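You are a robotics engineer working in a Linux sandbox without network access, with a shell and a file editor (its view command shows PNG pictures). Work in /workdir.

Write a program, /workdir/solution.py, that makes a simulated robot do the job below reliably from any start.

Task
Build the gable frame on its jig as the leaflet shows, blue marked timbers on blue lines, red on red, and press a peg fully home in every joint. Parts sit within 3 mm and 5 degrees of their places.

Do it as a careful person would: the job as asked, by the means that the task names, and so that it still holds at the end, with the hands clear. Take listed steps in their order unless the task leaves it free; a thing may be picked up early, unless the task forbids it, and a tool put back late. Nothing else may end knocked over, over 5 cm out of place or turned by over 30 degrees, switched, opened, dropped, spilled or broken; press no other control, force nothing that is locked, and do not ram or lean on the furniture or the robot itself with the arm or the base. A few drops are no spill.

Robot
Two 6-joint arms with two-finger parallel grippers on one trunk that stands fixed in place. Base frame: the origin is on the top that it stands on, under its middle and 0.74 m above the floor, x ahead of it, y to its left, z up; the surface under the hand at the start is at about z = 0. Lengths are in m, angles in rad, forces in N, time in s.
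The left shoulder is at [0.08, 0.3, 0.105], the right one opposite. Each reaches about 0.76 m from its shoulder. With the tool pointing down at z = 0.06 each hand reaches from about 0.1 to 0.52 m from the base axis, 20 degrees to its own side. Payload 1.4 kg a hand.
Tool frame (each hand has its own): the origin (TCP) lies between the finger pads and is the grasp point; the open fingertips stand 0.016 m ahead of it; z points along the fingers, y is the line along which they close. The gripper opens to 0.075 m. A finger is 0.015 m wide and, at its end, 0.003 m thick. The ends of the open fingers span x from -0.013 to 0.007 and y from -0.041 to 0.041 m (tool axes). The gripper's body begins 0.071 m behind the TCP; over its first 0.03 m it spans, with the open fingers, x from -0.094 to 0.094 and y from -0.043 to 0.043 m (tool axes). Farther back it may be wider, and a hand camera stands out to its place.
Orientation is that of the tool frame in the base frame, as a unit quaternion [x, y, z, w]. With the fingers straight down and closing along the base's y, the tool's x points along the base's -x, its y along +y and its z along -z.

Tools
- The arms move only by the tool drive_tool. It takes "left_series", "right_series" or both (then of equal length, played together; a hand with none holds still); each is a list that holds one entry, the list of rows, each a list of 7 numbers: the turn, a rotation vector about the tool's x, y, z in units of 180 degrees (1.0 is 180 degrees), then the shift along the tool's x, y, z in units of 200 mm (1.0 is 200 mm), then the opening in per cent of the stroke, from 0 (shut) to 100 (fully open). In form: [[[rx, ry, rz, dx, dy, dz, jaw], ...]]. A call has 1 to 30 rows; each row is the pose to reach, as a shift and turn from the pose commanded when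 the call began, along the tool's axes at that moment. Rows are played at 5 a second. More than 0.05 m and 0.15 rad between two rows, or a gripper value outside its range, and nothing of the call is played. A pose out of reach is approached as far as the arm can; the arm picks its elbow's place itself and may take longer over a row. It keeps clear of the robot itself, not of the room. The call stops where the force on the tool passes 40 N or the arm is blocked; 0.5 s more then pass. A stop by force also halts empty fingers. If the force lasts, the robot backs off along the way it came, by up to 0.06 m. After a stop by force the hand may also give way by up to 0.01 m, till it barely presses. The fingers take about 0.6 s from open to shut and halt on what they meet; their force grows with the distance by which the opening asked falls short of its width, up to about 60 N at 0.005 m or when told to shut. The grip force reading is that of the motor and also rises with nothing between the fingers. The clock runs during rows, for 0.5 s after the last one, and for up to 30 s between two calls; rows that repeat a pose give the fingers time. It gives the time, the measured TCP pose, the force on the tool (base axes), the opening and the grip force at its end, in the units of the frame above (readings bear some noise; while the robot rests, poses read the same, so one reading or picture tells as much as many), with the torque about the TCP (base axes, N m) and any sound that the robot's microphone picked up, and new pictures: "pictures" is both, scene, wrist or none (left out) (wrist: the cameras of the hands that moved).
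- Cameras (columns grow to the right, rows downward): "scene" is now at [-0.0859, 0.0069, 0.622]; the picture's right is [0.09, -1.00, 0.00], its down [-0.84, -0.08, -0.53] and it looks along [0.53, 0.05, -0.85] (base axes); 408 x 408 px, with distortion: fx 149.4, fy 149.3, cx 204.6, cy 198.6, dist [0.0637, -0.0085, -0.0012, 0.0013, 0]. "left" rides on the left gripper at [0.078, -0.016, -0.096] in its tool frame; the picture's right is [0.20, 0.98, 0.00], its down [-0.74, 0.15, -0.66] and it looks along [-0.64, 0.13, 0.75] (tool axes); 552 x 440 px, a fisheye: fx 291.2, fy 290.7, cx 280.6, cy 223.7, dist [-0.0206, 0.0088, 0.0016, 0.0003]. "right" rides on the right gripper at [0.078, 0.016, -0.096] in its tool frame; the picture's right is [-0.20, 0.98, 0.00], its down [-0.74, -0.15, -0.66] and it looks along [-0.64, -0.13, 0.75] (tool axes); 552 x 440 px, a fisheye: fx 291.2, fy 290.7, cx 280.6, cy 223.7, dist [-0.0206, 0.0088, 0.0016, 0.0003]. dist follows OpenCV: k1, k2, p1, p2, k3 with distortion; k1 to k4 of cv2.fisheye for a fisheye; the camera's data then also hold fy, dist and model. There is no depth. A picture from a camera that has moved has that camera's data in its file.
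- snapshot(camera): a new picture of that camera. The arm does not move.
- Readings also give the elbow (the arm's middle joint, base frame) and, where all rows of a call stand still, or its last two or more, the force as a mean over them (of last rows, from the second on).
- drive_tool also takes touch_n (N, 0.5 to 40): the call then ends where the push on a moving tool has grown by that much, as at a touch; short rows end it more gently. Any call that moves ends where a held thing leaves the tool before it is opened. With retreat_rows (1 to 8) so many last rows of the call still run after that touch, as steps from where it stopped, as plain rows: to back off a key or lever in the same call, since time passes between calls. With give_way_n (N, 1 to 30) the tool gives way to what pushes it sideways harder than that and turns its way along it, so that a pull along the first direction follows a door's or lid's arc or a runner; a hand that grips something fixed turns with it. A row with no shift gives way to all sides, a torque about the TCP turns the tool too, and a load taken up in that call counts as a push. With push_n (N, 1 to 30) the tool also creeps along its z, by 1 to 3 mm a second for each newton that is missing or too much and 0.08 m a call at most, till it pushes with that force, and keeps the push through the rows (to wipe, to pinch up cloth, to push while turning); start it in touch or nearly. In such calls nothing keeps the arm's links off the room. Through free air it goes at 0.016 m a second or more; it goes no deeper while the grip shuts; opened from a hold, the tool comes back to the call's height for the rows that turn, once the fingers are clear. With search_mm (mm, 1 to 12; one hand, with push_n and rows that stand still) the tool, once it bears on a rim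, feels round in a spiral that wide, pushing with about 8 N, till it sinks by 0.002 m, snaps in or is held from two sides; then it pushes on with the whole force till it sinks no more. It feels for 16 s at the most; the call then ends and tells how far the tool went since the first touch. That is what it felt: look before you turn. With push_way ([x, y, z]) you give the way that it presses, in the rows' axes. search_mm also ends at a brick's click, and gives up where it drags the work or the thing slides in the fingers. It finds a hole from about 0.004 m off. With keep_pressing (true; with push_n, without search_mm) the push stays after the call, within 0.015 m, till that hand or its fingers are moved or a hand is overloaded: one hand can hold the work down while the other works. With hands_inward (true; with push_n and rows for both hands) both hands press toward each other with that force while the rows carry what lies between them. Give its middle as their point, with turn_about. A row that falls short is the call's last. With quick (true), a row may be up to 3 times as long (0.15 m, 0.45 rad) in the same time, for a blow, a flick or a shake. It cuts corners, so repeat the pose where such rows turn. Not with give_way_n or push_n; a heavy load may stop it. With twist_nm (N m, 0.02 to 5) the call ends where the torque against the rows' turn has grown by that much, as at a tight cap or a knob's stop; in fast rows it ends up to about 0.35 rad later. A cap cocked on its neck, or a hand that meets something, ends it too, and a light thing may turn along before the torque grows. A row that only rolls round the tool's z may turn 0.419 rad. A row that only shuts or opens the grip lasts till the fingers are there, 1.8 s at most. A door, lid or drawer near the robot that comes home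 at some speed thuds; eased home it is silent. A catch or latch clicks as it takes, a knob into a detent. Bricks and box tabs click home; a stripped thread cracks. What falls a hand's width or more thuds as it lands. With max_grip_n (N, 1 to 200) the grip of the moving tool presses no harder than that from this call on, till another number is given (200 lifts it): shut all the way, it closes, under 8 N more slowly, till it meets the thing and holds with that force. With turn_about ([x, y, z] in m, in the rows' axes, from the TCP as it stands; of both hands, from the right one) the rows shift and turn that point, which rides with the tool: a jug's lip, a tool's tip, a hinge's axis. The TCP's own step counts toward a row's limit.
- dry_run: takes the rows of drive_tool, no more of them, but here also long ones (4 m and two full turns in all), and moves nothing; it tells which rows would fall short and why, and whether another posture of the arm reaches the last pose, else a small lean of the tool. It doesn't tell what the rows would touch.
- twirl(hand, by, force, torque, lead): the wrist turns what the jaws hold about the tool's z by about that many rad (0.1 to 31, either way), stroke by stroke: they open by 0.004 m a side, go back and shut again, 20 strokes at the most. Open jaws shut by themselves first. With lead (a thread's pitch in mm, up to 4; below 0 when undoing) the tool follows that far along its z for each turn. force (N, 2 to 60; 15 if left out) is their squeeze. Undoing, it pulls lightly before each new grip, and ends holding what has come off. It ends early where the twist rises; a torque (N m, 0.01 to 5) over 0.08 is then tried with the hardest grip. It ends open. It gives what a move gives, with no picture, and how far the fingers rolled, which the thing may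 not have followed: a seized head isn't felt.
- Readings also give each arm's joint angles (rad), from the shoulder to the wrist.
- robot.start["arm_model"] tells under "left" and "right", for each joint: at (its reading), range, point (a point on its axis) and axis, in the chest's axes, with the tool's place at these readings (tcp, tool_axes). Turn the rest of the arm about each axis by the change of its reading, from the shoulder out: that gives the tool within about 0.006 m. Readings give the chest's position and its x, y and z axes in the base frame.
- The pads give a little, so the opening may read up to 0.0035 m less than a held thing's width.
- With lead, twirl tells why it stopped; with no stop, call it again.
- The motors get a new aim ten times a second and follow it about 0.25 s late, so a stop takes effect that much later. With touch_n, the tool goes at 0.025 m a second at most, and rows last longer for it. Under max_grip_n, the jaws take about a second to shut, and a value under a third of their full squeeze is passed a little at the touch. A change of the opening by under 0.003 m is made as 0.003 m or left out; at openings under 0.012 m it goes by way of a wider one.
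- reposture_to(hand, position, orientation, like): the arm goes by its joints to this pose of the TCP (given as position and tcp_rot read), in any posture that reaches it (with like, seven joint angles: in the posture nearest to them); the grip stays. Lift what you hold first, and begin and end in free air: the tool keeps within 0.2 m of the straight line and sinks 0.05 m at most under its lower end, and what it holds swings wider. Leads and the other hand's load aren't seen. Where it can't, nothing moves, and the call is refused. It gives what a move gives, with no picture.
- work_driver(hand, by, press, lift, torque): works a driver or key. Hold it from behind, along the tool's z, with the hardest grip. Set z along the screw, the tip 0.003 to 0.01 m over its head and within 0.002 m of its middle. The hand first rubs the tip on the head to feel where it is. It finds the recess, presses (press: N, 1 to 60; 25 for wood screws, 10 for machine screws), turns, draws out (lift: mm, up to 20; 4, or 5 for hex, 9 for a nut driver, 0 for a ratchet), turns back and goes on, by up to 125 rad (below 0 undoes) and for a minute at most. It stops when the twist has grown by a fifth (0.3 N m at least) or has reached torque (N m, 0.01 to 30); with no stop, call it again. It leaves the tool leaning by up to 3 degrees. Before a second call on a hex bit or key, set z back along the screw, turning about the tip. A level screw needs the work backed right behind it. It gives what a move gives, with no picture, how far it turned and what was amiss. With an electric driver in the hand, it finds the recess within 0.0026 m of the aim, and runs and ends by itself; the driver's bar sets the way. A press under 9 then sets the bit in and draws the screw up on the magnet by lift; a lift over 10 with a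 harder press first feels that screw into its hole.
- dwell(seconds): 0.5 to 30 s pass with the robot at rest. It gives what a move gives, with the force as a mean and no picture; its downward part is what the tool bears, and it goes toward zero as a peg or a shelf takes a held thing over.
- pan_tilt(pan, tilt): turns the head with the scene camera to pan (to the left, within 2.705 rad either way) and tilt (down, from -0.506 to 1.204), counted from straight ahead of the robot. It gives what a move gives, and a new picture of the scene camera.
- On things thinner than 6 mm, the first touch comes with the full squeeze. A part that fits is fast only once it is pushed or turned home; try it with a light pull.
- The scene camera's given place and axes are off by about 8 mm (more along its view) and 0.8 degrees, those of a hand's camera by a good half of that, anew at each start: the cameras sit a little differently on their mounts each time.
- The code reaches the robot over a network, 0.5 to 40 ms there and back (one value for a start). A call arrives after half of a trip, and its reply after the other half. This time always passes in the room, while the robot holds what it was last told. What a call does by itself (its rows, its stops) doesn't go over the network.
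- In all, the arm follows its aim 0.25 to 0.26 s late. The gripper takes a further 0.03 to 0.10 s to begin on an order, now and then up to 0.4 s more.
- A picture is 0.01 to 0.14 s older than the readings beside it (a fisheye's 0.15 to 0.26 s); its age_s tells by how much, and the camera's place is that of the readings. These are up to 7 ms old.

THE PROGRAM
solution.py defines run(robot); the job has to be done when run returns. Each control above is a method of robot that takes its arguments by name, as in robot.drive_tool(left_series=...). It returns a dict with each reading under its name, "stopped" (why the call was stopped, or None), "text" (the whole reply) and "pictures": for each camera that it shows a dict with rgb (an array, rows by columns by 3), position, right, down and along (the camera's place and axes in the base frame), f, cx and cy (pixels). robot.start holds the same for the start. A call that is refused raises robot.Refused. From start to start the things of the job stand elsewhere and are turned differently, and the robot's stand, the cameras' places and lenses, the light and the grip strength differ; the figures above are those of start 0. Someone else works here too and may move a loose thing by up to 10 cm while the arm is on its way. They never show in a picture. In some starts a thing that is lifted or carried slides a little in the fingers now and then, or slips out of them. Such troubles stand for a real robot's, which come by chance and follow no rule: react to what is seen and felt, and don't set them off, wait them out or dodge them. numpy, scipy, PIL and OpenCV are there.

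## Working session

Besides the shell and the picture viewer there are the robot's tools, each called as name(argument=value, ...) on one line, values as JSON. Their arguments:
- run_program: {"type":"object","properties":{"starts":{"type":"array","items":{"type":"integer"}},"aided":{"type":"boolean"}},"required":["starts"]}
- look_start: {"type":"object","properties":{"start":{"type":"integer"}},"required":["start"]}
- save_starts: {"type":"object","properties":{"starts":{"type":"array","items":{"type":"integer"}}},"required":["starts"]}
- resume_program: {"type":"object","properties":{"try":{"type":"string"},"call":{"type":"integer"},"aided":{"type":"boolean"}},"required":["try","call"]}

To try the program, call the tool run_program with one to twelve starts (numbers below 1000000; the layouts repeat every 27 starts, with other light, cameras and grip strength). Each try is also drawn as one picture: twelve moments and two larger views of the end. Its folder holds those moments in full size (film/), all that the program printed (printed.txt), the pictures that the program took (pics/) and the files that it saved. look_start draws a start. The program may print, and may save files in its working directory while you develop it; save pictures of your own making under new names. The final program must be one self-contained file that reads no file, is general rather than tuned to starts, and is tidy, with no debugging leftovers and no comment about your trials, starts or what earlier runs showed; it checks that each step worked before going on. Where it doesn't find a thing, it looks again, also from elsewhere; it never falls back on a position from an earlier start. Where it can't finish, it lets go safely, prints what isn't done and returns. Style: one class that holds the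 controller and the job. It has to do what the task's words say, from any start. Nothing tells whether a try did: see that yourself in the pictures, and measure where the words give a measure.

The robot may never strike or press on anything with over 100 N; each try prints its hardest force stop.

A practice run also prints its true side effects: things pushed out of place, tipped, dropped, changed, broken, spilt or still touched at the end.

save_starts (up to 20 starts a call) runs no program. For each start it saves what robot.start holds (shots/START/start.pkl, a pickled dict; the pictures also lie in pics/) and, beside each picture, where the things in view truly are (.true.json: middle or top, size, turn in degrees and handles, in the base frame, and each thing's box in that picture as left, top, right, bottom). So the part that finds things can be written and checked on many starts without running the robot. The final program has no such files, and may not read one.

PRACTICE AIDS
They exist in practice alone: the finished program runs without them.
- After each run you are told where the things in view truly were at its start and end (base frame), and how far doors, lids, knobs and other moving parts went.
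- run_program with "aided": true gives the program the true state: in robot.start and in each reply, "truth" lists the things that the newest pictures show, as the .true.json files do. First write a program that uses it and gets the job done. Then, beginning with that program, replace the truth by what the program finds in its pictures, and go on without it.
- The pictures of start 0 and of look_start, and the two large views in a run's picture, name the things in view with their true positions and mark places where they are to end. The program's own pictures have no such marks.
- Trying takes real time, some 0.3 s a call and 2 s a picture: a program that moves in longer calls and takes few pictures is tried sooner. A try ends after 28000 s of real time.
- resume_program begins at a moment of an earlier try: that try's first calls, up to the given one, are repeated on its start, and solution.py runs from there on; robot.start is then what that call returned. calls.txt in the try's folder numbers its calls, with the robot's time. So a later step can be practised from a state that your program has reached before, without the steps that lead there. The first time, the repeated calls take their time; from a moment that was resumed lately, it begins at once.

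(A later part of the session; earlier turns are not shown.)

```bash
cd /workdir && cat src/d_control.py src/e_motion.py
```

```text
# -------------------------------------------------------------------------------- controller

DRAG = np.array([4, 12, 11, 7, 7, 6]) * MM  # how far each joint trails its aim (rad)
BACKLASH = 2 * MM  # how far a link trails its motor (rad)
JOINT_NOISE = 1.5 * MM  # what the calibration leaves unexplained in a joint (rad)
# Prior spread of an arm's calibration: joint offsets, sag per N m, camera mount, and the arm's stand.
ARM_PRIOR = np.r_[0.02, 0.02, 0.02, 0.05, 0.03, 0.05, np.full(6, 0.003),
                  np.repeat([0.006, 0.003], 3), 0.008, 0.012, 0.005, 0.005, 0.003, 0.002]
JIG_PRIOR = np.array([0.025, 0.02, 0.05])
# Where the tool stands for the calibration: x, y toward the arm's own side and z over the jig, roll and lean.
CALIBRATION_POSES = [(0.0, 0.04, 0.15, 0.0, 0.0), (0.02, 0.12, 0.08, 0.8, 0.25), (-0.04, 0.08, 0.1, 1.7, 0.0),
                     (-0.06, -0.08, 0.08, 0.7, -0.3), (0.02, -0.1, 0.1, -0.3, 0.0), (0.11, 0.03, 0.07, -0.9, 0.2),
                     (0.02, 0.08, 0.12, -1.7, -0.2), (-0.06, 0.13, 0.07, -0.8, 0.0)]
APPROACH, TIMBER_OPENING = 0.05, 0.034  # how high over a thing the straight way down to it begins; how wide the fingers are
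TRAVEL_FLOOR = 0.055  # nothing on the table or the jig reaches this high


class Trouble(Exception):
    """A step did not go as planned."""


class GableBuilder:
    """Holds the controller of both arms and does the job with it."""

    def __init__(self, robot):
        self.robot = robot
        self.reply = robot.start
        self.rng = np.random.default_rng(0)
        self.timbers = {name: timber_model(name) for name in TIMBERS}
        self.block, self.pegs = block_model(), []
        self.lines = jig_lines(list(self.timbers.values()))
        self.arms = [self.new_arm(hand, 3 + len(ARM_PRIOR) * i) for i, hand in enumerate(SIDE)]
        self.left, self.right = self.arms
        self.guess = np.r_[spot_jig(robot.start["pictures"]["scene"]), 0 * ARM_PRIOR, 0 * ARM_PRIOR]
        self.prior = np.diag(np.r_[JIG_PRIOR, ARM_PRIOR, ARM_PRIOR]**2)
        self.calibration, self.calibration_cov = self.guess.copy(), self.prior
        self.sightings = []

    def new_arm(self, hand, first):
        tool = self.read_pose(hand)
        q, picture = inverse(hand, tool), self.reply["pictures"][hand]
        return SimpleNamespace(hand=hand, q=q, want=q, aim=q, way=np.zeros(6), synced=False, opening=STROKE,
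                               width=STROKE, held=None, grip=None, unknowns=slice(first, first + len(ARM_PRIOR)),
                               lens=picture, mount=inv(tool) @ camera_pose(picture), board_tints=[])

    def read_pose(self, hand):
        pose = shift(*self.reply[hand + "_position"])
        pose[:3, :3] = Rotation.from_quat(self.reply[hand + "_tcp_rot"]).as_matrix()
        return pose

    # ---- the calibrated model

    @property
    def jig(self):
        return shift(*self.calibration[:2], BOARD_TOP) @ spin(Z, self.calibration[2])

    def bias(self, arm, q):
        """True joint angles less the read ones."""
        offsets, sag, _, _ = np.split(self.calibration[arm.unknowns], 4)
        return offsets + sag * gravity_torque(arm.hand, q)

    def stand(self, arm):
        """How the whole arm stands off its nominal pose."""
        return motion(self.calibration[arm.unknowns][18:], arm_base(arm.hand))

    def joints(self, arm, tool):
        """The joint readings at which the tool truly has this pose."""
        q = inverse(arm.hand, inv(self.stand(arm)) @ tool)
        return q - self.bias(arm, q - self.calibration[arm.unknowns][:6])

    def link_angles(self, arm):
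        return arm.q + BACKLASH * np.clip((arm.q - arm.aim) / DRAG, -1, 1)

    def tool(self, arm, q=None):
        """The tool's true pose, now or at these joint readings."""
        q = self.link_angles(arm) if q is None else q
        return self.stand(arm) @ forward(arm.hand, q + self.bias(arm, q))

    def mount(self, arm):
        """The camera's true pose in the tool frame."""
        return motion(self.calibration[arm.unknowns][12:18], place(arm.mount)) @ arm.mount

    def camera_model(self, arm, q):
        """The camera's pose, its slope against the calibration, and its noise, relative to the jig."""
        tool = self.tool(arm, q)
        camera = tool @ self.mount(arm)
        joints = jacobian(arm.hand, q + self.bias(arm, q), place(camera))
        slope = np.zeros((6, len(self.calibration)))
        stand = np.eye(6)
        stand[3:, :3] = np.cross(np.eye(3), place(camera) - arm_base(arm.hand)).T
        slope[:, arm.unknowns] = np.c_[joints, joints * gravity_torque(arm.hand, q),
                                       np.kron(np.eye(2), tool[:3, :3]), stand]
        slope[3:5, :2] = -np.eye(2)
        slope[:, 2] = -np.r_[0, 0, 1, np.cross([0, 0, 1], place(camera) - place(self.jig))]
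        return camera, slope, JOINT_NOISE**2 * joints @ joints.T + spread([5e-4] * 3, [2e-4] * 3)

    def refit(self):
        """Fits the jig's pose and both arms' errors to all sightings of the jig."""
        for _ in range(4):
            information = inv(self.prior)
            pull = information @ (self.guess - self.calibration)
            for arm, q, seen, cov in self.sightings:
                camera, slope, noise = self.camera_model(arm, q)
                miss, weight = twist_between(camera, self.jig @ seen), inv(cov + noise)
                information += slope.T @ weight @ slope
                pull += slope.T @ weight @ miss
            self.calibration_cov = inv(information)
            self.calibration = self.calibration + self.calibration_cov @ pull

    # ---- seeing

    def make_view(self, arm, picture):
        """A picture with the camera's pose, the doubt in that pose, and the pixels that the gripper leaves free."""
        pose, slope, noise = self.camera_model(arm, self.link_angles(arm))
        view = SimpleNamespace(picture=picture, pose=pose, arm=arm, keys=None,
                               cov=slope @ self.calibration_cov @ slope.T + noise)
        view.free = self.free_pixels(view, self.view_tool(view), arm.width)
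        view.oak = oak_map(picture["rgb"], np.percentile(arm.board_tints, 60, 0)) if arm.board_tints else None
        return view

    @staticmethod
    def free_pixels(view, tool, opening):
        rows, columns = np.indices(view.picture["rgb"].shape[:2])
        inside = np.hypot(columns - view.picture["cx"], rows - view.picture["cy"]) < 295
        return hide(view, np.pad(inside[6:-6, 6:-6], 6).astype(np.uint8),
                    [apply(tool, solid) for solid in gripper_solids(opening)])

    def view_tool(self, view):
        return view.pose @ inv(self.mount(view.arm))

    def sight_jig(self, view):
        """Adds a view of the bare jig to the calibration; tells whether the jig was seen."""
        lines = moved(self.jig, self.lines)
        if len(self.sightings) < 3 or np.trace(view.cov[:3, :3]) > 0.008**2:
            view.pose = inv(search_lines(view, lines, view.cov, self.rng)) @ view.pose
        fit = fit_edges(view, lines, view.free, place(view.pose), spread([0.02] * 3, [0.005] * 3), (6, 4, 2.5, 2.5))
        view.pose = inv(fit.motion) @ view.pose
        if fit.count < 80 or fit.share < 0.6:
            return False
        self.sightings.append((view.arm, self.link_angles(view.arm), inv(self.jig) @ view.pose, fit.cov))
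        self.refit()
        bare = apply(self.jig, np.c_[self.rng.uniform(BOARD[0], BOARD[2], (300, 2)), np.zeros(300)])
        bare = bare[visible(view, bare) & (steepness(place(view.pose), bare) > 0.7)]
        view.arm.board_tints += list(tints(sample(blur(np.float32(view.picture["rgb"]), 1), project(view, bare))))
        return True

    # ---- what is in the way

    def hull(self, arm, opening=None):
        """Points on the gripper, its camera and what it holds, in the tool frame."""
        parts = [solid[::3] for solid in gripper_solids(arm.opening if opening is None else opening)]
        parts += [] if arm.held is None else [solid[::2] for solid in solids(arm.held, arm.grip)]
        return np.vstack(parts + [place(arm.mount) + 0.015 * np.r_[np.eye(3), -np.eye(3)]])

    def room(self, points):
        """Least distance of each set of points from the leaflet, the head's pole and the arms' feet."""
        x, y, z = np.moveaxis(apply(inv(self.jig), points), -1, 0)
        gaps = [np.maximum.reduce([0.9 * (0.197 + 0.42 * z - x), np.abs(y) - 0.225, z - 0.28]),
                norm(points[..., :2] - (0.0, 0.0)) - 0.075]
        gaps += [norm(points[..., :2] - arm_base(hand)[:2]) - 0.06 for hand in SIDE]
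        return np.minimum.reduce(gaps).min(-1)

    def relief(self, things):
        """Heights in whole millimetres of the jig, its pins and these things."""
        ring = rim(0, 8)[:, :3] * PIN_RADIUS / HOLE_RADIUS
        prisms = [apply(self.jig, np.c_[BOARD, np.zeros(4)])]
        prisms += [apply(self.jig, ring + (*pin, PIN_HEIGHT)) for pin in PINS]
        prisms += [prism for thing in things if thing.pose is not None for prism in solids(thing, thing.pose)]
        relief = np.zeros((1600, 1000), np.uint8)
        for prism in sorted(prisms, key=lambda points: points[:, 2].max()):
            cv2.fillConvexPoly(relief, cv2.convexHull(cell(prism)), round(prism[:, 2].max() / MM))
        return relief

    def things(self, but=None):
        return [thing for thing in (*self.timbers.values(), self.block, *self.pegs) if thing is not but]

    def reachable(self, arm, tools, hull, margin=0.05):
        """Whether the arm reaches these tool poses with room round the hull."""
        return (slack(self.joints(arm, tools)) > margin) & (self.room(apply(tools, hull)) > 5 * MM)

    # ---- moving

    def take(self, reply):
        self.reply = reply
        for arm in self.arms:
            arm.q, arm.width = inverse(arm.hand, self.read_pose(arm.hand)), reply[arm.hand + "_grip_width"]

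    def resync(self, arm):
        """Commands the pose that the arm has, so that its commanded pose is known again."""
        q = np.clip(arm.q, LOWER + 0.01, UPPER - 0.01)
        pose = forward(arm.hand, q)
        self.take(self.robot.reposture_to(hand=arm.hand, position=place(pose).tolist(),
                                          orientation=Rotation.from_matrix(pose[:3, :3]).as_quat().tolist()))
        arm.want, arm.aim, arm.way, arm.synced = q, q, np.zeros(6), True

    def drive(self, arm, aims, hold=0, look=False, **options):
        """Plays joint aims as rows of the tool; with look it gives the view at the end."""
        rows = [arm.aim]
        for aim in np.clip(aims, LOWER + 0.003, UPPER - 0.003):
            step = twist_between(*forward(arm.hand, np.array([rows[-1], aim])))
            count = int(max(norm(step[:3]) / 0.14, norm(step[3:]) / 0.045)) + 1
            rows += list(np.linspace(rows[-1], aim, count + 1)[1:])
        rows = np.array(rows[1:] + rows[-1:] * (hold + look))
        for first in range(0, len(rows), 30):
            part = rows[first:first + 30]
            steps = inv(forward(arm.hand, arm.aim)) @ forward(arm.hand, part)
            series = np.c_[Rotation.from_matrix(steps[:, :3, :3]).as_rotvec() / np.pi, place(steps) / 0.2,
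                           np.full(len(part), 100 * arm.opening / STROKE)]
            pictures = "wrist" if look and first + 30 >= len(rows) else "none"
            self.take(self.robot.drive_tool(**{arm.hand + "_series": [series.tolist()]}, pictures=pictures, **options))
            arm.aim = part[-1]
            if self.reply["stopped"] or "out of reach" in self.reply["text"]:
                arm.synced = False
                raise Trouble(f"the {arm.hand} arm stopped short ({self.reply['stopped'] or 'out of reach'})")
        return self.make_view(arm, self.reply["pictures"][arm.hand]) if look else None

    def follow(self, arm, path, push=None, **options):
        """Leads the joints along a path; each aim runs ahead by what friction holds the joint back.

        A push is a point of the tool and the force with which it is to bear down by the end of the path."""
        aims = []
        for row, q in enumerate(path, 1):
            arm.way = np.where(np.abs(q - arm.want) > 2e-4, np.sign(q - arm.want), arm.way)
            arm.want = q
            aims.append(q + DRAG * arm.way)
            if push:
                lever = jacobian(arm.hand, q, apply(forward(arm.hand, q), push[0][None])[0])[5]
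                aims[-1] -= lever * push[1] * min(1.5 * row / len(path), 1) / STIFFNESS
        return self.drive(arm, aims, **options)

    def ready(self, arm):
        if not arm.synced:
            self.resync(arm)

    def move(self, arm, tool, pace=0.02, **options):
        """Takes the tool to a pose in a straight line, by at most pace a row."""
        self.ready(arm)
        start = self.tool(arm, arm.want)
        twist = twist_between(start, tool)
        shares = eased(max(norm(twist[3:]), norm(twist[:3]) / 3) / pace)
        path = self.joints(arm, motion(shares[:, None] * twist, place(start)) @ start)
        if slack(path).min() < -0.03:
            raise Trouble(f"the {arm.hand} arm does not reach there")
        return self.follow(arm, path, **options)

    def steer(self, arm, view, tool, **options):
        """Takes the tool to a pose from where the view shows it; a joint that goes on its way keeps its lag."""
        q = self.link_angles(arm)
        goal = self.joints(arm, tool @ inv(self.view_tool(view)) @ self.tool(arm))
        arm.want = np.where((goal - q) * arm.way < -MM, q, arm.want)
        if slack(goal) < -0.03:
            raise Trouble(f"the {arm.hand} arm does not reach there")
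        return self.move(arm, self.tool(arm, goal + arm.want - q), **options)

    def ease(self, arm, **options):
        """Lets the arm rest where it is, without pushing on anything."""
        self.ready(arm)
        start, arm.want, arm.way = arm.aim, arm.q, np.zeros(6)
        return self.drive(arm, np.linspace(start, arm.q, 4)[1:], **options)

    def rise(self, arm, height, **options):
        """Lifts the tool as straight up as the joints' limits allow."""
        self.ready(arm)
        path = [arm.want]
        for step in np.diff(eased(height / 0.015), prepend=0) * height:
            q = path[-1]
            slope = jacobian(arm.hand, q, place(forward(arm.hand, q))) * np.repeat([0.1, 1], 3)[:, None]
            stiffness = 1e-5 + 1e-6 / np.maximum(np.minimum(q - LOWER, UPPER - q) - 0.01, 1e-3)**3
            path.append(q + np.linalg.solve(slope.T @ slope + np.diag(stiffness), slope[5] * step))
        return self.follow(arm, path[1:], **options)

    def travel(self, arm, tool, **options):
        """Takes the tool to a pose by the joints, in an arc over everything on the table."""
        self.ready(arm)
        hull, goal = self.hull(arm), self.joints(arm, tool)
        if slack(goal) < 0:
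            raise Trouble(f"the {arm.hand} arm does not reach there")
        lacking = TRAVEL_FLOOR - apply(self.tool(arm, arm.want), hull)[:, 2].min()
        if lacking > 0.01:
            self.rise(arm, lacking)
        shares, routes = np.linspace(0, 1, 61)[:, None], []
        for back, fold, late in sorted(itertools.product((0, 0.06, 0.15, 0.3, 0.5), (0, 0.15, 0.4), (0, -1, 1)),
                                       key=lambda way: way[0] + way[1] + 0.2 * abs(way[2])):
            line = arm.want + (shares + late * (shares**2 - shares) * [-1, 0, 0, 0, 1, 1]) * (goal - arm.want)
            path = line + np.sin(np.pi * shares)**0.7 * [0, -back - fold, 1.4 * fold, 0.6 * back, 0, 0]
            path = np.clip(path, np.minimum(LOWER + 0.03, line), np.maximum(UPPER - 0.03, line))
            tools = self.tool(arm, path)
            points = apply(tools, hull)
            gaps = np.c_[points[..., 2].min(1) - TRAVEL_FLOOR, self.room(points) - 0.02]
            routes.append(((np.minimum(gaps[[0, -1]].min(0), 0) - gaps).max(), path, tools))
            if routes[-1][0] < MM:
                break
        shortfall, path, tools = min(routes, key=lambda route: route[0])
        if shortfall > 0.018:
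            raise Trouble(f"the {arm.hand} arm finds no free way")
        steps = twist_between(tools[:-1], tools[1:])
        rows = np.r_[0, np.cumsum(np.maximum(norm(steps[:, :3]) / 0.125, norm(steps[:, 3:]) / 0.04) + 1e-6)]
        marks = eased(rows[-1]) * rows[-1]
        return self.follow(arm, np.transpose([np.interp(marks, rows, angles) for angles in path.T]), **options)

    def look(self, arm):
        self.ready(arm)
        return self.drive(arm, [arm.aim], look=True)

    def set_opening(self, arm, opening, **options):
        self.ready(arm)
        arm.opening = float(np.clip(opening, 0, STROKE))
        return self.drive(arm, [arm.aim], hold=3, **options)

    def park(self, arm):
        """Takes an arm out of the other one's way."""
        spot = arm_base(arm.hand) + (0.27, 0.09 * SIDE[arm.hand], 0.02)
        if norm(place(self.tool(arm)) - spot) > 0.03:
            self.travel(arm, upright(arm.hand, spot, 0.15))

    def other(self, arm):
        return self.right if arm is self.left else self.left

    # ---- calibration

    def calibrate(self, arm):
        """Looks at the jig's lines from varied postures until the arm's errors are known."""
        self.park(self.other(arm))
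        side, seen = SIDE[arm.hand], 0
        for x, y, z, roll, lean in CALIBRATION_POSES + CALIBRATION_POSES[::-1]:
            spot = apply(self.jig, np.array([[x, side * y - 0.04 * (side < 0), z]]))[0]
            tools = upright(arm.hand, spot, np.arange(0, 1, 0.1), side * roll, side * lean)
            tools = tools[self.reachable(arm, tools, self.hull(arm), 0.1)]
            if len(tools):
                seen += self.sight_jig(self.travel(arm, tools[0], look=True))
            if seen == len(CALIBRATION_POSES):
                return
        if seen < 4:
            raise Trouble(f"the {arm.hand} camera does not find the jig")
```

```bash
cd /workdir && cat src/f_survey.py src/g_grasp.py src/h_timbers.py
```

```text
    # ---- finding things

    def table_spots(self, arm):
        """A grid over the arm's side of the table."""
        spots = grid(np.arange(0.0, 0.72, 0.02), np.arange(-0.52, 0.68, 0.02), [0.01]).T
        across = (spots[:, 1] - self.jig[1, 3] - 0.15 * (arm is self.left)) * SIDE[arm.hand]
        return spots[(across > 0) & (self.room(spots[:, None]) > 0.005) & (norm(spots - arm_base(arm.hand)) < 0.68)]

    def survey(self, arm, spots, most=12):
        """Yields views of these spots on the table, from as few places as will do, and new ones each time."""
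        self.park(self.other(arm))
        arm.opening = STROKE
        azimuth, radius, roll = grid(np.arange(-2.0, 2.01, 0.25), np.arange(0.18, 0.6, 0.06), (0, -0.8, 0.8, -1.6, 1.6))
        places = arm_base(arm.hand) + np.c_[radius * np.cos(azimuth), radius * np.sin(azimuth), 0 * radius + 0.025]
        places[:, :2] += self.rng.uniform(-0.03, 0.03, 2)
        tools = upright(arm.hand, places[:, None], np.arange(0, 0.8, 0.15), roll[:, None])
        able = self.reachable(arm, tools, self.hull(arm), 0.08)
        able &= ((places[:, 1] * SIDE[arm.hand] > -0.1) & (np.abs(places[:, 1]) < 0.62) & (places[:, 0] > 0.03))[:, None]
        tools = tools[np.arange(len(tools)), able.argmax(1)][able.any(1)]
        blind = SimpleNamespace(picture=arm.lens, pose=self.mount(arm))
        blind.free = cv2.erode(self.free_pixels(blind, np.eye(4), STROKE), np.ones((15, 15), np.uint8))
        eyes = place(tools @ blind.pose)[:, None]
        covers = visible(blind, apply(inv(tools), spots)) & (steepness(eyes, spots) > 0.72)
        for _ in range(most):
            gain = covers.sum(1)
            if gain.max() <= 0.004 * len(spots):
                return
            best = (gain / (1 + 0.08 * norm(self.joints(arm, tools) - arm.want))).argmax()
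            yield self.travel(arm, tools[best], look=True)
            covers = covers & ~covers[best]

    def ground(self, points):
        """Height of the jig or the table under these points."""
        return BOARD_TOP * (outside(BOARD, (points[..., :2] - self.jig[:2, 3]) @ self.jig[:2, :2]) < 0)

    def detect(self, thing, views):
        """Updates the pose of a timber or the block from these views; tells whether they show it."""
        for view in views:
            view.keys = view.keys or find_keys(view)
        poses = [] if thing.pose is None else [thing.pose[None]]
        for ground in (0, BOARD_TOP):
            guesses = guess_poses(views, thing, ground)
            poses.append(guesses[self.ground(place(guesses)) == ground])
        poses, fits = np.concatenate(poses), []
        scores = np.array([outline_score(view, thing, poses) for view in views])
        for i in np.argsort(-np.sort(scores, 0)[-2:].sum(0))[:10]:
            for j in np.argsort(-scores[:, i])[:2]:
                if scores[j, i] > 0:
                    fit = fit_thing(views[j], thing, poses[i], spread([0.004, 0.004, 0.03], [4 * MM, 4 * MM, MM]), radii=(5, 3, 2.5))
                    if fit.share > 0.78 and fit.count > 0.25 * len(thing.edges) and well_marked(views[j], thing, fit.pose):
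                        fits.append(fit)
        if fits:
            thing.pose = max(fits, key=lambda fit: fit.evidence).pose
        return bool(fits)

    @staticmethod
    def best_views(views, spot, most):
        """The views that show a spot most steeply."""
        patch = spot + 3 * rim(0, 4)[:, :3]
        merits = [visible(view, patch).mean() * steepness(place(view.pose), spot) for view in views]
        return [views[i] for i in np.argsort(merits)[::-1][:most] if merits[i] > 0.5]

    def detect_pegs(self, views, near=None):
        """The loose pegs that these views show, the clearest first; all of them, or those near a spot."""
        found, relief = [], self.relief([*self.timbers.values(), self.block])
        for hole in () if self.block.pose is None else apply(self.block.pose, self.block.holes):
            poses = shift(*(hole + np.outer(np.arange(0, 10, 2), [0, 0, MM])).T) @ DOWN
            scores = [peg_score(view, poses, PEG_OUTLINE[:, 2] <= 0) for view in self.best_views(views, hole, 3)]
            if scores and np.mean(scores, 0).max() > 0.5:
                found.append((1.0, poses[np.mean(scores, 0).argmax()]))
        spots = np.vstack([peg_spots(view) for view in views])
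        spots = spots[(self.room(spots[:, None]) > -0.012) & (spots[:, 0] > -0.04) & (np.abs(spots[:, 1] - 0.07) < 0.62)]
        spots = spots if near is None else spots[norm(spots - near) < 0.08]
        for spot in spots[~np.triu(norm(spots[:, None] - spots) < 8 * MM, 1).any(0)]:
            chosen = self.best_views(views, spot, 4)
            if chosen:
                found.append(search_peg(chosen, spot, relief, self.rng))
        pegs = []
        for score, pose in sorted(found, key=lambda item: -item[0]):
            if score > 0.55 and not any(overlap(pose, peg.pose) for peg in pegs + self.seated_pegs()):
                pegs.append(new_peg(pose, score))
        return pegs

    def seated_pegs(self):
        return [peg for peg in self.pegs if peg.seated]

    def take_stock(self):
        """Looks over both sides of the table for the timbers, the block and the pegs."""
        for arm in (self.right, self.left):
            views = list(self.survey(arm, self.table_spots(arm)))
            for thing in (*self.timbers.values(), self.block):
                if thing.pose is None:
                    self.detect(thing, views)
            self.pegs += [new for new in self.detect_pegs(views) if not any(overlap(new.pose, peg.pose) for peg in self.pegs)]

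    def find(self, timber):
        """Looks for a timber round the place where it was last seen, and then everywhere."""
        last = place(self.jig) if timber.last_seen is None else timber.last_seen
        arms = sorted(self.arms, key=lambda arm: norm(arm_base(arm.hand) - last))
        nearby = last * (1, 1, 0) + grid(np.arange(-0.16, 0.17, 0.02), np.arange(-0.16, 0.17, 0.02), [0.01]).T
        for arm, spots, most in [(arms[0], nearby, 5)] + [(arm, self.table_spots(arm), 12) for arm in arms]:
            views = []
            for view in self.survey(arm, spots, most):
                views.append(view)
                if self.detect(timber, views):
                    return
        raise Trouble(f"the {timber.name} is not to be seen")

    def lose(self, thing, near):
        """Notes that a thing is no longer where it was thought to be."""
        thing.pose, thing.last_seen = None, near
        self.pegs = [peg for peg in self.pegs if peg is not thing]

    def review(self, view):
        """Brings the loose things near the fingers up to date, since someone may have moved them."""
        spot = place(self.view_tool(view)) * (1, 1, 0)
        for thing in (*self.timbers.values(), self.block):
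            if not thing.seated and not self.detect(thing, [view]) and thing.pose is not None:
                points = apply(thing.pose, thing.edges[:, :3])
                if (visible(view, points) & (steepness(place(view.pose), points) > 0.6)).mean() > 0.6:
                    self.lose(thing, place(thing.pose))
        for new in self.detect_pegs([view], spot):
            if new.score > 0.7 and not any(overlap(new.pose, peg.pose) for peg in self.pegs):
                self.pegs.append(new)

    # ---- seeing the frame

    def frame_edges(self, view):
        """The edges that each seated timber shows beside the others."""
        seated = [timber for timber in self.timbers.values() if timber.seated]
        parts = {}
        for timber in seated:
            edges = exposed(view, timber, timber.pose)
            tops = apply(timber.pose, timber.holes[timber.holes[:, 2] == 0])
            beside = [outside(other.outline, apply(inv(other.pose), edges[:, :3])) > 2 * MM
                      for other in seated if other is not timber]
            parts[timber.name] = edges[np.all(beside, 0) | (norm(edges[:, None, :3] - tops) < 5 * MM).any(1)]
        return parts

    def localise(self, view):
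        """Corrects a view's pose by the jig's lines and the seated timbers, then their poses by the view."""
        covers = [solid for peg in self.seated_pegs() for solid in solids(peg, peg.pose)[:1]]
        if view.arm.held is not None:
            covers += solids(view.arm.held, self.view_tool(view) @ view.arm.grip)
        free, lines, parts = hide(view, view.free, covers, 5), moved(self.jig, self.lines), self.frame_edges(view)
        bare = hide(view, free, [solids(t, t.pose)[0] for t in self.timbers.values() if t.pose is not None], 2)
        edges = np.vstack([lines[sample(bare, project(view, lines[:, :3])) > 0], *parts.values()])
        fit = fit_edges(view, edges, free, place(view.pose), 2 * view.cov + spread([0.002] * 3, [0.5 * MM] * 3))
        if fit.count < 25 or fit.share < 0.5:
            raise Trouble("the jig is not where it was")
        view.pose = inv(fit.motion) @ view.pose
        for name, edges in parts.items():
            timber = self.timbers[name]
            fit = fit_edges(view, edges, free, place(timber.pose), spread([1e-4, 1e-4, 0.003], [0.4 * MM, 0.4 * MM, 1e-5]), (3, 2.5))
            if fit.count > 15:
                timber.pose = fit.motion @ timber.pose
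        return view

    # ---- choosing grips

    def widened(self, but):
        """The relief of all other things, widened by one millimetre after another."""
        reliefs = [self.relief(self.things(but))]
        for step in range(7):
            reliefs.append(cv2.dilate(reliefs[-1], cv2.getStructuringElement(1 - step % 2, (3, 3))))
        return reliefs

    def costs(self, arm, tools, openings, reliefs):
        """How awkward each tool pose is, for the joints and for the room round the fingers; endless if it cannot be."""
        free = np.minimum(slack(self.joints(arm, tools)), slack(self.joints(arm, shift(z=APPROACH) @ tools)))
        able, costs = free > 0.03, np.full(free.shape, np.inf)
        points = apply(tools[able], np.vstack([finger_points(openings), place(arm.mount) + (0.02, 0, 0.01)]))
        column, row = np.moveaxis(cell(points), -1, 0)
        margin = sum((relief[row, column] * MM < points[..., 2] + MM).all(-1) for relief in reliefs) - 1.0
        margin = np.minimum(margin, (self.room(points) + 8 * MM) / MM)
        costs[able] = np.where(margin > 0, 16 / np.maximum(margin, 1)**2 + 0.15 / free[able], np.inf)
        return costs

    def free_poses(self, thing, poses, reliefs):
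        """Whether the thing would lie level and clear of all else at each of these poses."""
        points = apply(poses, np.vstack(solids(thing, np.eye(4))))
        clear = height(reliefs[-1], points).max(-1) < points[..., 2].min(-1) + MM
        return clear & (height(reliefs[0], points).min(-1) > points[..., 2].min(-1) - MM) & (self.room(points) > 0.015)

    # ---- gripping and letting go

    def shut(self, arm, thing, grip, width):
        """Closes the fingers on a thing and checks that they hold something of its width."""
        self.set_opening(arm, 0)
        if not width - 5 * MM < arm.width < width + 3 * MM:
            self.let_go(arm, width + 12 * MM)
            self.lose(thing, place(self.tool(arm)))
            raise Trouble(f"the fingers missed the {thing.name}")
        arm.held, arm.grip = thing, grip
        self.lose(thing, place(self.tool(arm)))

    def let_go(self, arm, opening, **options):
        """Opens the fingers and lifts them straight off."""
        self.ease(arm)
        self.set_opening(arm, opening)
        arm.held = None
        return self.move(arm, shift(z=APPROACH) @ self.tool(arm, arm.want), pace=0.01, **options)

    def measure_grip(self, view, doubt):
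        """Measures how the held thing sits in the fingers; doubt is how far it may have slid (m)."""
        arm, tool, fits = view.arm, self.view_tool(view), []
        if arm.width < 3 * MM:
            raise Trouble(f"the {arm.held.name} slipped out")
        cov = spread([0.006, 12 * doubt, 0.006], [doubt, 0.7 * MM, doubt], tool)
        starts = shift(*np.insert(grid((0, -7, 7, -14, 14), (0, 5, -5)) * MM, 1, 0, 0)) @ spin(Y, [[0], [-0.12], [0.12]])
        for start in starts.reshape(-1, 4, 4):
            fits.append(fit_thing(view, arm.held, tool @ start @ arm.grip, cov, place(tool)))
            if fits[0].share > 0.85:
                break
        fit = max(fits, key=lambda fit: fit.evidence)
        if fit.share < 0.6:
            raise Trouble(f"the {arm.held.name} is not to be seen in the fingers")
        arm.grip = inv(tool) @ fit.pose
        return view

    def lay_down(self, arm, pose):
        """Lays the held thing down at a pose."""
        thing = arm.held
        view = self.measure_grip(self.travel(arm, shift(z=APPROACH) @ pose @ inv(arm.grip), look=True), MM)
        self.steer(arm, view, shift(z=-MM) @ pose @ inv(arm.grip), pace=0.008)
        self.let_go(arm, arm.width + 14 * MM)
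        thing.pose = pose
        if thing.name == "peg":
            self.pegs.append(thing)

    # ---- timbers

    @staticmethod
    def timber_grips(timber):
        """Tool poses in a timber's frame, by direction and tilt and then by place along it, and what speaks against each."""
        reach = min(timber.length / 2 - 0.015, 0.066)
        turn, tilt, along = grid((0, np.pi), np.arange(-0.6, 0.76, 0.15), np.linspace(-reach, reach, 19))
        tools = (shift(along, 0, 7 * MM * np.abs(np.sin(tilt)) - 16 * MM) @ spin(Z, turn) @ DOWN @ spin(Y, -tilt)
                 @ shift(MM, 0, -FINGERTIP))
        ahead = apply(inv(tools), timber.holes)[..., 0]
        notched = np.maximum(0.028 - np.abs(timber.holes[:, 0] - along[:, None]).min(1), 0)
        costs = (along / 0.045)**2 + (tilt / 0.5)**2 + (notched / 0.01)**2 + 0.5 * (np.abs(ahead - 0.045).min(1) > 0.03)
        return tools.reshape(20, -1, 4, 4), costs.reshape(20, -1)

    def seat_pose(self, timber):
        """Where a timber belongs: in line with the tie beam, and with its holes over those of the seated timbers."""
        tie = self.timbers["tie beam"]
        pose = tie.pose @ inv(tie.seat) @ timber.seat if tie.seated else self.jig @ timber.seat
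        mates = [(hole, self.timbers[name]) for hole, name in zip(timber.holes, timber.mates) if self.timbers[name].seated]
        if mates:
            own = np.array([hole for hole, _ in mates])
            goals = np.array([apply(mate.pose, mate.holes)[mate.mates.index(timber.name)] for _, mate in mates])
            if len(mates) > 1:
                span = (goals[1] - goals[0]) * np.sign(own[1, 0] - own[0, 0])
                pose = spin(Z, np.arctan2(span[1], span[0]))
            pose = shift(*(goals - apply(pose, own)).mean(0)) @ pose
        return level(pose, BOARD_TOP + HEIGHT)

    def plan_timber(self, timber):
        """The arm and the tool pose to pick a timber with, and where to lay it down if that grip does not suit its seat."""
        reliefs, (tools, costs) = self.widened(timber), self.timber_grips(timber)
        openings, leans = (2 * HALF, TIMBER_OPENING), np.array([0, -0.12, 0.12, -0.25, 0.25])
        leaned = (shift(z=np.abs(leans) * 0.012 - HEIGHT / 2) @ spin(X, leans) @ shift(z=HEIGHT / 2))[:, None, None] @ tools
        picks, seats, plans = {}, {}, []
        for arm in self.arms:
            picks[arm.hand] = (self.costs(arm, timber.pose @ leaned, openings, reliefs) + costs
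                               + 50 * leans[:, None, None]**2)
            seats[arm.hand] = self.costs(arm, self.seat_pose(timber) @ tools, openings, reliefs)
            total = picks[arm.hand] + seats[arm.hand]
            plans.append((total.min(), arm, leaned.reshape(-1, 4, 4)[total.argmin()], None))
        if min(plan[0] for plan in plans) > 8:
            x, y, turn = grid(np.arange(-0.24, 0.16, 0.03), np.arange(-0.15, 0.35, 0.035), np.arange(0, 2 * np.pi, np.pi / 8))
            stops = self.jig @ shift(x, y) @ spin(Z, turn)
            stops = level(stops, self.ground(place(stops)) + HEIGHT)
            stops, rows = stops[self.free_poses(timber, stops, reliefs)], np.arange(len(tools))
            onward = np.full(len(stops), np.inf)
            for arm in self.arms:
                best = (seats[arm.hand] + costs).argmin(1)
                total = self.costs(arm, stops[:, None] @ tools[rows, best], openings, reliefs)
                onward = np.minimum(onward, (total + (seats[arm.hand] + costs)[rows, best]).min(1))
            order = np.argsort(onward)[:150]
            for arm in self.arms:
                lean, best = np.divmod(picks[arm.hand].swapaxes(0, 1).reshape(len(rows), -1).argmin(1), tools.shape[1])
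                total = self.costs(arm, stops[order, None] @ tools[rows, best], openings, reliefs)
                total += onward[order, None] + picks[arm.hand][lean, rows, best] + 3
                stop, row = np.unravel_index(total.argmin(), total.shape)
                plans.append((total.min(), arm, leaned[lean[row], row, best[row]], stops[order[stop]]))
        cost, *plan = min(plans, key=lambda plan: plan[0])
        if np.isinf(cost):
            raise Trouble(f"no grip suits the {timber.name}")
        return plan

    def pick_timber(self, arm, timber, tool):
        """Takes up a timber with the tool at this pose in the timber's frame."""
        self.park(self.other(arm))
        arm.opening, planned = 0.06, timber.pose
        up = unit(np.cross(tool[:3, 1], np.cross([0, 0, 1], tool[:3, 1])))
        view = self.travel(arm, planned @ shift(*up * APPROACH) @ tool, look=True)
        self.review(view)
        arm.opening = TIMBER_OPENING
        for lift in (0.022, 0):
            if timber.pose is not None:
                fit = fit_thing(view, timber, timber.pose, spread([0.004, 0.004, 0.02], [2 * MM, 2 * MM, MM]))
                timber.pose = fit.pose
                if fit.share < 0.7:
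                    self.lose(timber, place(planned))
            if timber.pose is None or norm(apply(timber.pose, timber.holes) - apply(planned, timber.holes)).max() > 6 * MM:
                raise Trouble(f"the {timber.name} has moved")
            view = self.steer(arm, view, timber.pose @ shift(*up * lift) @ tool, pace=0.008, look=lift > 0)
        self.shut(arm, timber, spin(X, np.arcsin(inv(tool)[1, 2])) @ inv(tool), 2 * HALF)
        arm.grip[1, 3] -= apply(arm.grip, np.array([[0, 0, -HEIGHT / 2]]))[0, 1]
        self.measure_grip(self.move(arm, shift(z=APPROACH) @ self.tool(arm, arm.want), pace=0.01, look=True), 3 * MM)

    def seat_error(self, view):
        """How far the held timber's holes are from their seat: the most sideways, and the height of each."""
        timber = view.arm.held
        self.localise(self.measure_grip(view, MM))
        miss = apply(self.view_tool(view) @ view.arm.grip, timber.holes) - apply(self.seat_pose(timber), timber.holes)
        return norm(miss[:, :2]).max(), miss[:, 2]

    def seat_timber(self, arm):
        """Steers the held timber over its seat and presses it in."""
        timber = arm.held

        def over(lift):
            return shift(z=lift) @ self.seat_pose(timber) @ inv(arm.grip)

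        view = self.travel(arm, over(APPROACH), look=True)
        off, heights = self.seat_error(view)
        print('  arrive', off * 1e3, heights * 1e3)
        for attempt in range(5):
            for lift, tolerance in ((0.025, 1.2 * MM), (0.013, 0.6 * MM)):
                for _ in range(4):
                    view = self.steer(arm, view, over(lift), pace=0.006, look=True)
                    off, heights = self.seat_error(view)
                    print('  hover', lift, round(off * 1e3, 2), heights * 1e3, (arm.q - arm.want) * 1e3)
                    if off < tolerance:
                        break
            middle = apply(arm.grip, timber.holes).mean(0)
            view = self.steer(arm, view, over(0), pace=0.003, push=(middle, 3), hold=1, look=True)
            off, heights = self.seat_error(view)
            print('  down', round(off * 1e3, 2), heights * 1e3, (arm.q - arm.want) * 1e3, self.reply[arm.hand + '_contact_force'])
            if heights.max() < 1.5 * MM:
                break
        else:
            raise Trouble(f"the {timber.name} does not go into its seat")
        pose = self.view_tool(view) @ arm.grip
        view = self.let_go(arm, TIMBER_OPENING + 4 * MM, look=True)
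        timber.pose, timber.seated = level(pose, BOARD_TOP + HEIGHT), True
        self.localise(view)
        print('  seated', (apply(inv(self.jig) @ timber.pose, timber.holes) - apply(timber.seat, timber.holes))[:, :2].ravel() * 1e3)

    def fit_timber(self, timber):
        """Brings one timber from wherever it lies into its seat."""
        while not timber.seated:
            if timber.pose is None:
                self.find(timber)
            arm, tool, stop = self.plan_timber(timber)
            print(timber.name, arm.hand, stop is not None, place(tool) * 1e3, tool[:3, 2], self.robot.n)
            self.pick_timber(arm, timber, tool)
            if stop is None:
                self.seat_timber(arm)
            else:
                self.lay_down(arm, stop)
```

```bash
cd /workdir && cat dev/hook.py dev/lib.py dev/build.sh dev/x1.py tmp/t23.py; grep -h "saved" runs/008_start*/printed.txt
```

```text
# ======== DEV HOOK ========
import pickle, time, os, traceback
np.set_printoptions(precision=3,suppress=True,linewidth=200)
class Tap:
    def __init__(s,r): s.r=r; s.start=r.start; s.Refused=r.Refused; s.n=0; s.calls=[]
    def __getattr__(s,k):
        f=getattr(s.r,k)
        def call(**a):
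            res=f(**a); s.n+=1
            if res.get('stopped') or 'out of reach' in res['text'] or 'short' in res['text']: print('   !',s.n,k,res.get('stopped'),[l[:200] for l in res['text'].split('\n') if 'reach' in l or 'short' in l])
            for l in res['text'].split('\n'):
                if 'sound' in l.lower() or 'microphone' in l.lower(): print('   ~',s.n,l[:150])
            return res
        return call
def dump(g,name):
    st={k:v for k,v in g.__dict__.items() if k not in('robot','reply')}
    pickle.dump(st,open(name,'wb'))
def hooked(robot,state=None):
    os.makedirs('v',exist_ok=True); cv2.setNumThreads(0)
    if state:
        s=int(os.getcwd().split('start')[1].split('_')[0]); state=state.format(s)
        g=GableBuilder(SimpleNamespace(start=pickle.load(open(f'/workdir/shots/{s}/start.pkl','rb'))))
        st=pickle.load(open('/workdir/runs/'+state,'rb'))
        for new,old in zip(g.arms,st['arms']):
            for k,x in new.__dict__.items(): old.__dict__.setdefault(k,x)
        fresh=g.timbers
        for n,t in st['timbers'].items():
            for k,x in fresh[n].__dict__.items():
                if k not in('pose','seated','last_seen') or k not in t.__dict__: t.__dict__[k]=x
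        st.pop('lines'); g.__dict__.update(st); g.robot=Tap(robot); g.reply=robot.start
    else: g=GableBuilder(Tap(robot))
    mk=g.make_view
    def make_view(arm,picture):
        v=mk(arm,picture); g.last_view=None
        d=dict(hand=arm.hand,pose=v.pose.copy(),cov=v.cov,q=arm.q,aim=arm.aim,width=arm.width,n=g.robot.n,who=[f.name for f in traceback.extract_stack()[-7:-1]],
               picture={k:x for k,x in picture.items() if k!='rgb'},png=cv2.imencode('.png',picture['rgb'])[1],held=getattr(arm.held,'name',None),grip=arm.grip,truth=g.reply.get('truth'))
        pickle.dump(d,open(f'v/{g.robot.n:04d}.pkl','wb')); return v
    g.__class__.make_view0=g.__class__.make_view
    object.__setattr__(g,'make_view',make_view)
    return g
_dump=dump
def dump(g,name):
    st={k:v for k,v in g.__dict__.items() if k not in('robot','reply','make_view')}
    pickle.dump(st,open(name,'wb')); print('saved',name,'at call',g.robot.n,'clock',g.reply['clock'],'cpu',round(time.process_time()))
import pickle, sys, json, glob, os, time
open('/workdir/tmp/all.py','w').write(''.join(open(f).read() for f in sorted(glob.glob('/workdir/src/*.py'))));exec(compile(open('/workdir/tmp/all.py').read(),'/workdir/tmp/all.py','exec'))
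np.set_printoptions(precision=3,suppress=True,linewidth=170)
def oldpics(run,tag=None):
    L=pickle.load(open(f'/workdir/runs/{run}/log.pkl','rb'));out=[];last=None
    for t,res,c in L:
        if 'clock' in res: last=res
        if res.get('pictures') and (tag is None or t==tag):
            for cam,p in res['pictures'].items(): p['cam']=cam;p['res']=last;p['cmd']=c;p['tag']=t;out.append(p)
    return out
def tile(ims,cols,out='/workdir/tmp/a.png',sc=1):
    h=max(m.shape[0] for m in ims);w=max(m.shape[1] for m in ims)
    W=np.zeros((h*((len(ims)+cols-1)//cols),w*cols,3),np.uint8)
    for i,m in enumerate(ims): W[(i//cols)*h:(i//cols)*h+m.shape[0],(i%cols)*w:(i%cols)*w+m.shape[1]]=m if m.ndim==3 else m[...,None]
    if sc!=1: W=cv2.resize(W,None,fx=sc,fy=sc,interpolation=cv2.INTER_CUBIC if sc>1 else cv2.INTER_AREA)
    cv2.imwrite(out,W[...,::-1])
def bright(m,g=1.4): return np.clip(m.astype(float)*g,0,255).astype(np.uint8)
def overlay(view,sets,sc=2,g=1.3):
    im=cv2.resize(bright(view.picture['rgb'],g),None,fx=sc,fy=sc,interpolation=cv2.INTER_CUBIC)
    for P,col in sets:
        for u in project(view,P[:,:3]):
            if abs(u).max()<2000: cv2.circle(im,tuple(np.round(((u+.5)*sc-.5)*16).astype(int).tolist()),14,col,-1,cv2.LINE_AA,4)
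    return im
def truth(s):
    seen={}
    for c in ['scene','left','right']:
        for t in json.load(open(f'/workdir/shots/{s}/pics/000_{c}.true.json'))['things']:
            seen[(t['name'],tuple(t['centre']))]=t
    return list(seen.values())
def readpose(res,h):
    T=shift(*res[h+'_position']);T[:3,:3]=Rotation.from_quat(res[h+'_tcp_rot']).as_matrix();return T
def offline(run):
    s=int(run.split('start')[1]); st=pickle.load(open(f'/workdir/shots/{s}/start.pkl','rb'))
    return GableBuilder(SimpleNamespace(start=st))
def oldview(g,p):
    h=p['cam'];arm=g.left if h=='left' else g.right
    arm.q=inverse(h,readpose(p['res'],h));T=shift(*p['cmd'][h][0]);T[:3,:3]=p['cmd'][h][1];arm.aim=inverse(h,T);arm.width=p['res'][h+'_grip_width']
    return g.make_view(arm,p)
def tname(n): return n.replace(' marked','')
def state(run,name):
    g=GableBuilder.__new__(GableBuilder);g.__dict__.update(pickle.load(open(f'/workdir/runs/{run}/{name}','rb')))
    for n,t in g.timbers.items():
        for k,x in timber_model(n).__dict__.items():
            if k not in('pose','seated','last_seen') or k not in t.__dict__: t.__dict__[k]=x
    g.__dict__.setdefault('block',block_model());g.__dict__.setdefault('pegs',[]);g.lines=jig_lines(list(g.timbers.values()))
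    return g
def views(run,g,who=None,lo=0,hi=9999):
    out=[]
    for f in sorted(glob.glob(f'/workdir/runs/{run}/v/*.pkl')):
        if not lo<=int(f[-8:-4])<=hi: continue
        d=pickle.load(open(f,'rb'))
        if who and who not in d['who']: continue
        d['picture']['rgb']=cv2.imdecode(d.pop('png'),1);v=SimpleNamespace(**d);v.keys=None;v.arm=g.left if v.hand=='left' else g.right
        v.free=g.free_pixels(v,g.view_tool(v),v.width);v.oak=oak_map(v.picture['rgb'],np.percentile(v.arm.board_tints,60,0)) if getattr(v.arm,'board_tints',None) else None;out.append(v)
    return out
#!/bin/bash
# build.sh [experiment file]: without an argument, the clean solution
cd /workdir; if [ -z "$1" ]; then cat src/*.py > solution.py; else cat src/*.py dev/hook.py $1 > solution.py; fi
python3 -c "import ast;ast.parse(open('solution.py').read())" && wc -l solution.py
def run(robot):
    g=hooked(robot)
    for arm in g.arms:
        g.calibrate(arm); print(arm.hand,len(g.sightings),g.calibration[:3],g.guess[:3],g.robot.n)
    print((g.calibration[3:].reshape(2,-1)*1000).round())
    dump(g,'cal.pkl')
    for arm in g.arms[::-1]:
        V=g.survey(arm,g.table_spots(arm),12); print(arm.hand,len(V),g.robot.n)
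    dump(g,'survey.pkl')
exec(open('/workdir/dev/lib.py').read())
for s in map(int,sys.argv[1:]):
    run=f'008_start{s}';t0=time.time()
    g=state(run,'survey.pkl');g.pegs=[p for p in g.pegs if p.score>.55][:11];out=[]
    for t in g.timbers.values():
        for k in range(3):
            try: arm,tool,stop=g.plan_timber(t)
            except Trouble as e: out.append(str(e));break
            out.append(f"{t.name[0]}{t.name.split()[1][:2]} {arm.hand[0]} s{tool[0,3]*1e3:.0f} t{np.degrees(np.arcsin(tool[0,2])):.0f}"+(f" l{np.degrees(tool[1,2]):.0f}" if abs(tool[1,2])>.01 else '')+('' if stop is None else f' STOP{(place(inv(g.jig)@stop)[:2]*1e3).round()}'))
            if stop is None: break
            t.pose=stop
        t.pose=g.seat_pose(t);t.seated=True
    print(s,' | '.join(out),f'{time.time()-t0:.0f}s')
saved cal.pkl at call 20 clock 62.7 cpu 14
saved survey.pkl at call 45 clock 147.5 cpu 16
saved cal.pkl at call 22 clock 66.0 cpu 14
saved cal.pkl at call 20 clock 65.0 cpu 16
saved survey.pkl at call 45 clock 157.1 cpu 17
saved cal.pkl at call 20 clock 63.6 cpu 15
saved survey.pkl at call 44 clock 145.6 cpu 17
saved cal.pkl at call 20 clock 61.5 cpu 13
saved survey.pkl at call 48 clock 152.9 cpu 15
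saved cal.pkl at call 20 clock 64.7 cpu 16
saved survey.pkl at call 46 clock 167.1 cpu 18
saved cal.pkl at call 20 clock 64.3 cpu 16
saved survey.pkl at call 44 clock 144.4 cpu 18
saved cal.pkl at call 20 clock 62.0 cpu 14
saved survey.pkl at call 45 clock 142.8 cpu 16
saved cal.pkl at call 20 clock 64.3 cpu 15
saved survey.pkl at call 45 clock 150.4 cpu 17
saved cal.pkl at call 20 clock 62.5 cpu 14
saved survey.pkl at call 46 clock 147.4 cpu 15
saved cal.pkl at call 20 clock 63.2 cpu 15
saved survey.pkl at call 43 clock 143.5 cpu 17
saved cal.pkl at call 20 clock 61.8 cpu 13
saved survey.pkl at call 43 clock 140.1 cpu 15
```

```bash
cd /workdir && grep "saved" runs/008_start*/printed.txt | grep survey; ls runs/008_start0 runs/008_start0/film runs/008_start0/pics | head -60
```

```text
runs/008_start0/printed.txt:saved survey.pkl at call 45 clock 147.5 cpu 16
runs/008_start11/printed.txt:saved survey.pkl at call 45 clock 157.1 cpu 17
runs/008_start12/printed.txt:saved survey.pkl at call 44 clock 145.6 cpu 17
runs/008_start13/printed.txt:saved survey.pkl at call 48 clock 152.9 cpu 15
runs/008_start2/printed.txt:saved survey.pkl at call 46 clock 167.1 cpu 18
runs/008_start3/printed.txt:saved survey.pkl at call 44 clock 144.4 cpu 18
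runs/008_start4/printed.txt:saved survey.pkl at call 45 clock 142.8 cpu 16
runs/008_start5/printed.txt:saved survey.pkl at call 45 clock 150.4 cpu 17
runs/008_start6/printed.txt:saved survey.pkl at call 46 clock 147.4 cpu 15
runs/008_start7/printed.txt:saved survey.pkl at call 43 clock 143.5 cpu 17
runs/008_start8/printed.txt:saved survey.pkl at call 43 clock 140.1 cpu 15
runs/008_start0:
cal.pkl
calls.txt
film
film.png
pics
printed.txt
solution.py
survey.pkl
v

runs/008_start0/film:
00_0s.png
01_12s.png
02_26s.png
03_37s.png
04_54s.png
05_65s.png
06_77s.png
07_89s.png
08_106s.png
09_119s.png
10_140s.png
11_147s.png

runs/008_start0/pics:
000_left.json
000_left.png
000_right.json
000_right.png
000_scene.json
000_scene.png
005_left.json
005_left.png
006_left.json
006_left.png
008_left.json
008_left.png
009_left.json
009_left.png
011_left.json
011_left.png
012_left.json
012_left.png
014_left.json
014_left.png
015_left.json
015_left.png
018_right.json
018_right.png
020_right.json
020_right.png
021_right.json
021_right.png
023_right.json
023_right.png
024_right.json
024_right.png
026_right.json
026_right.png
```

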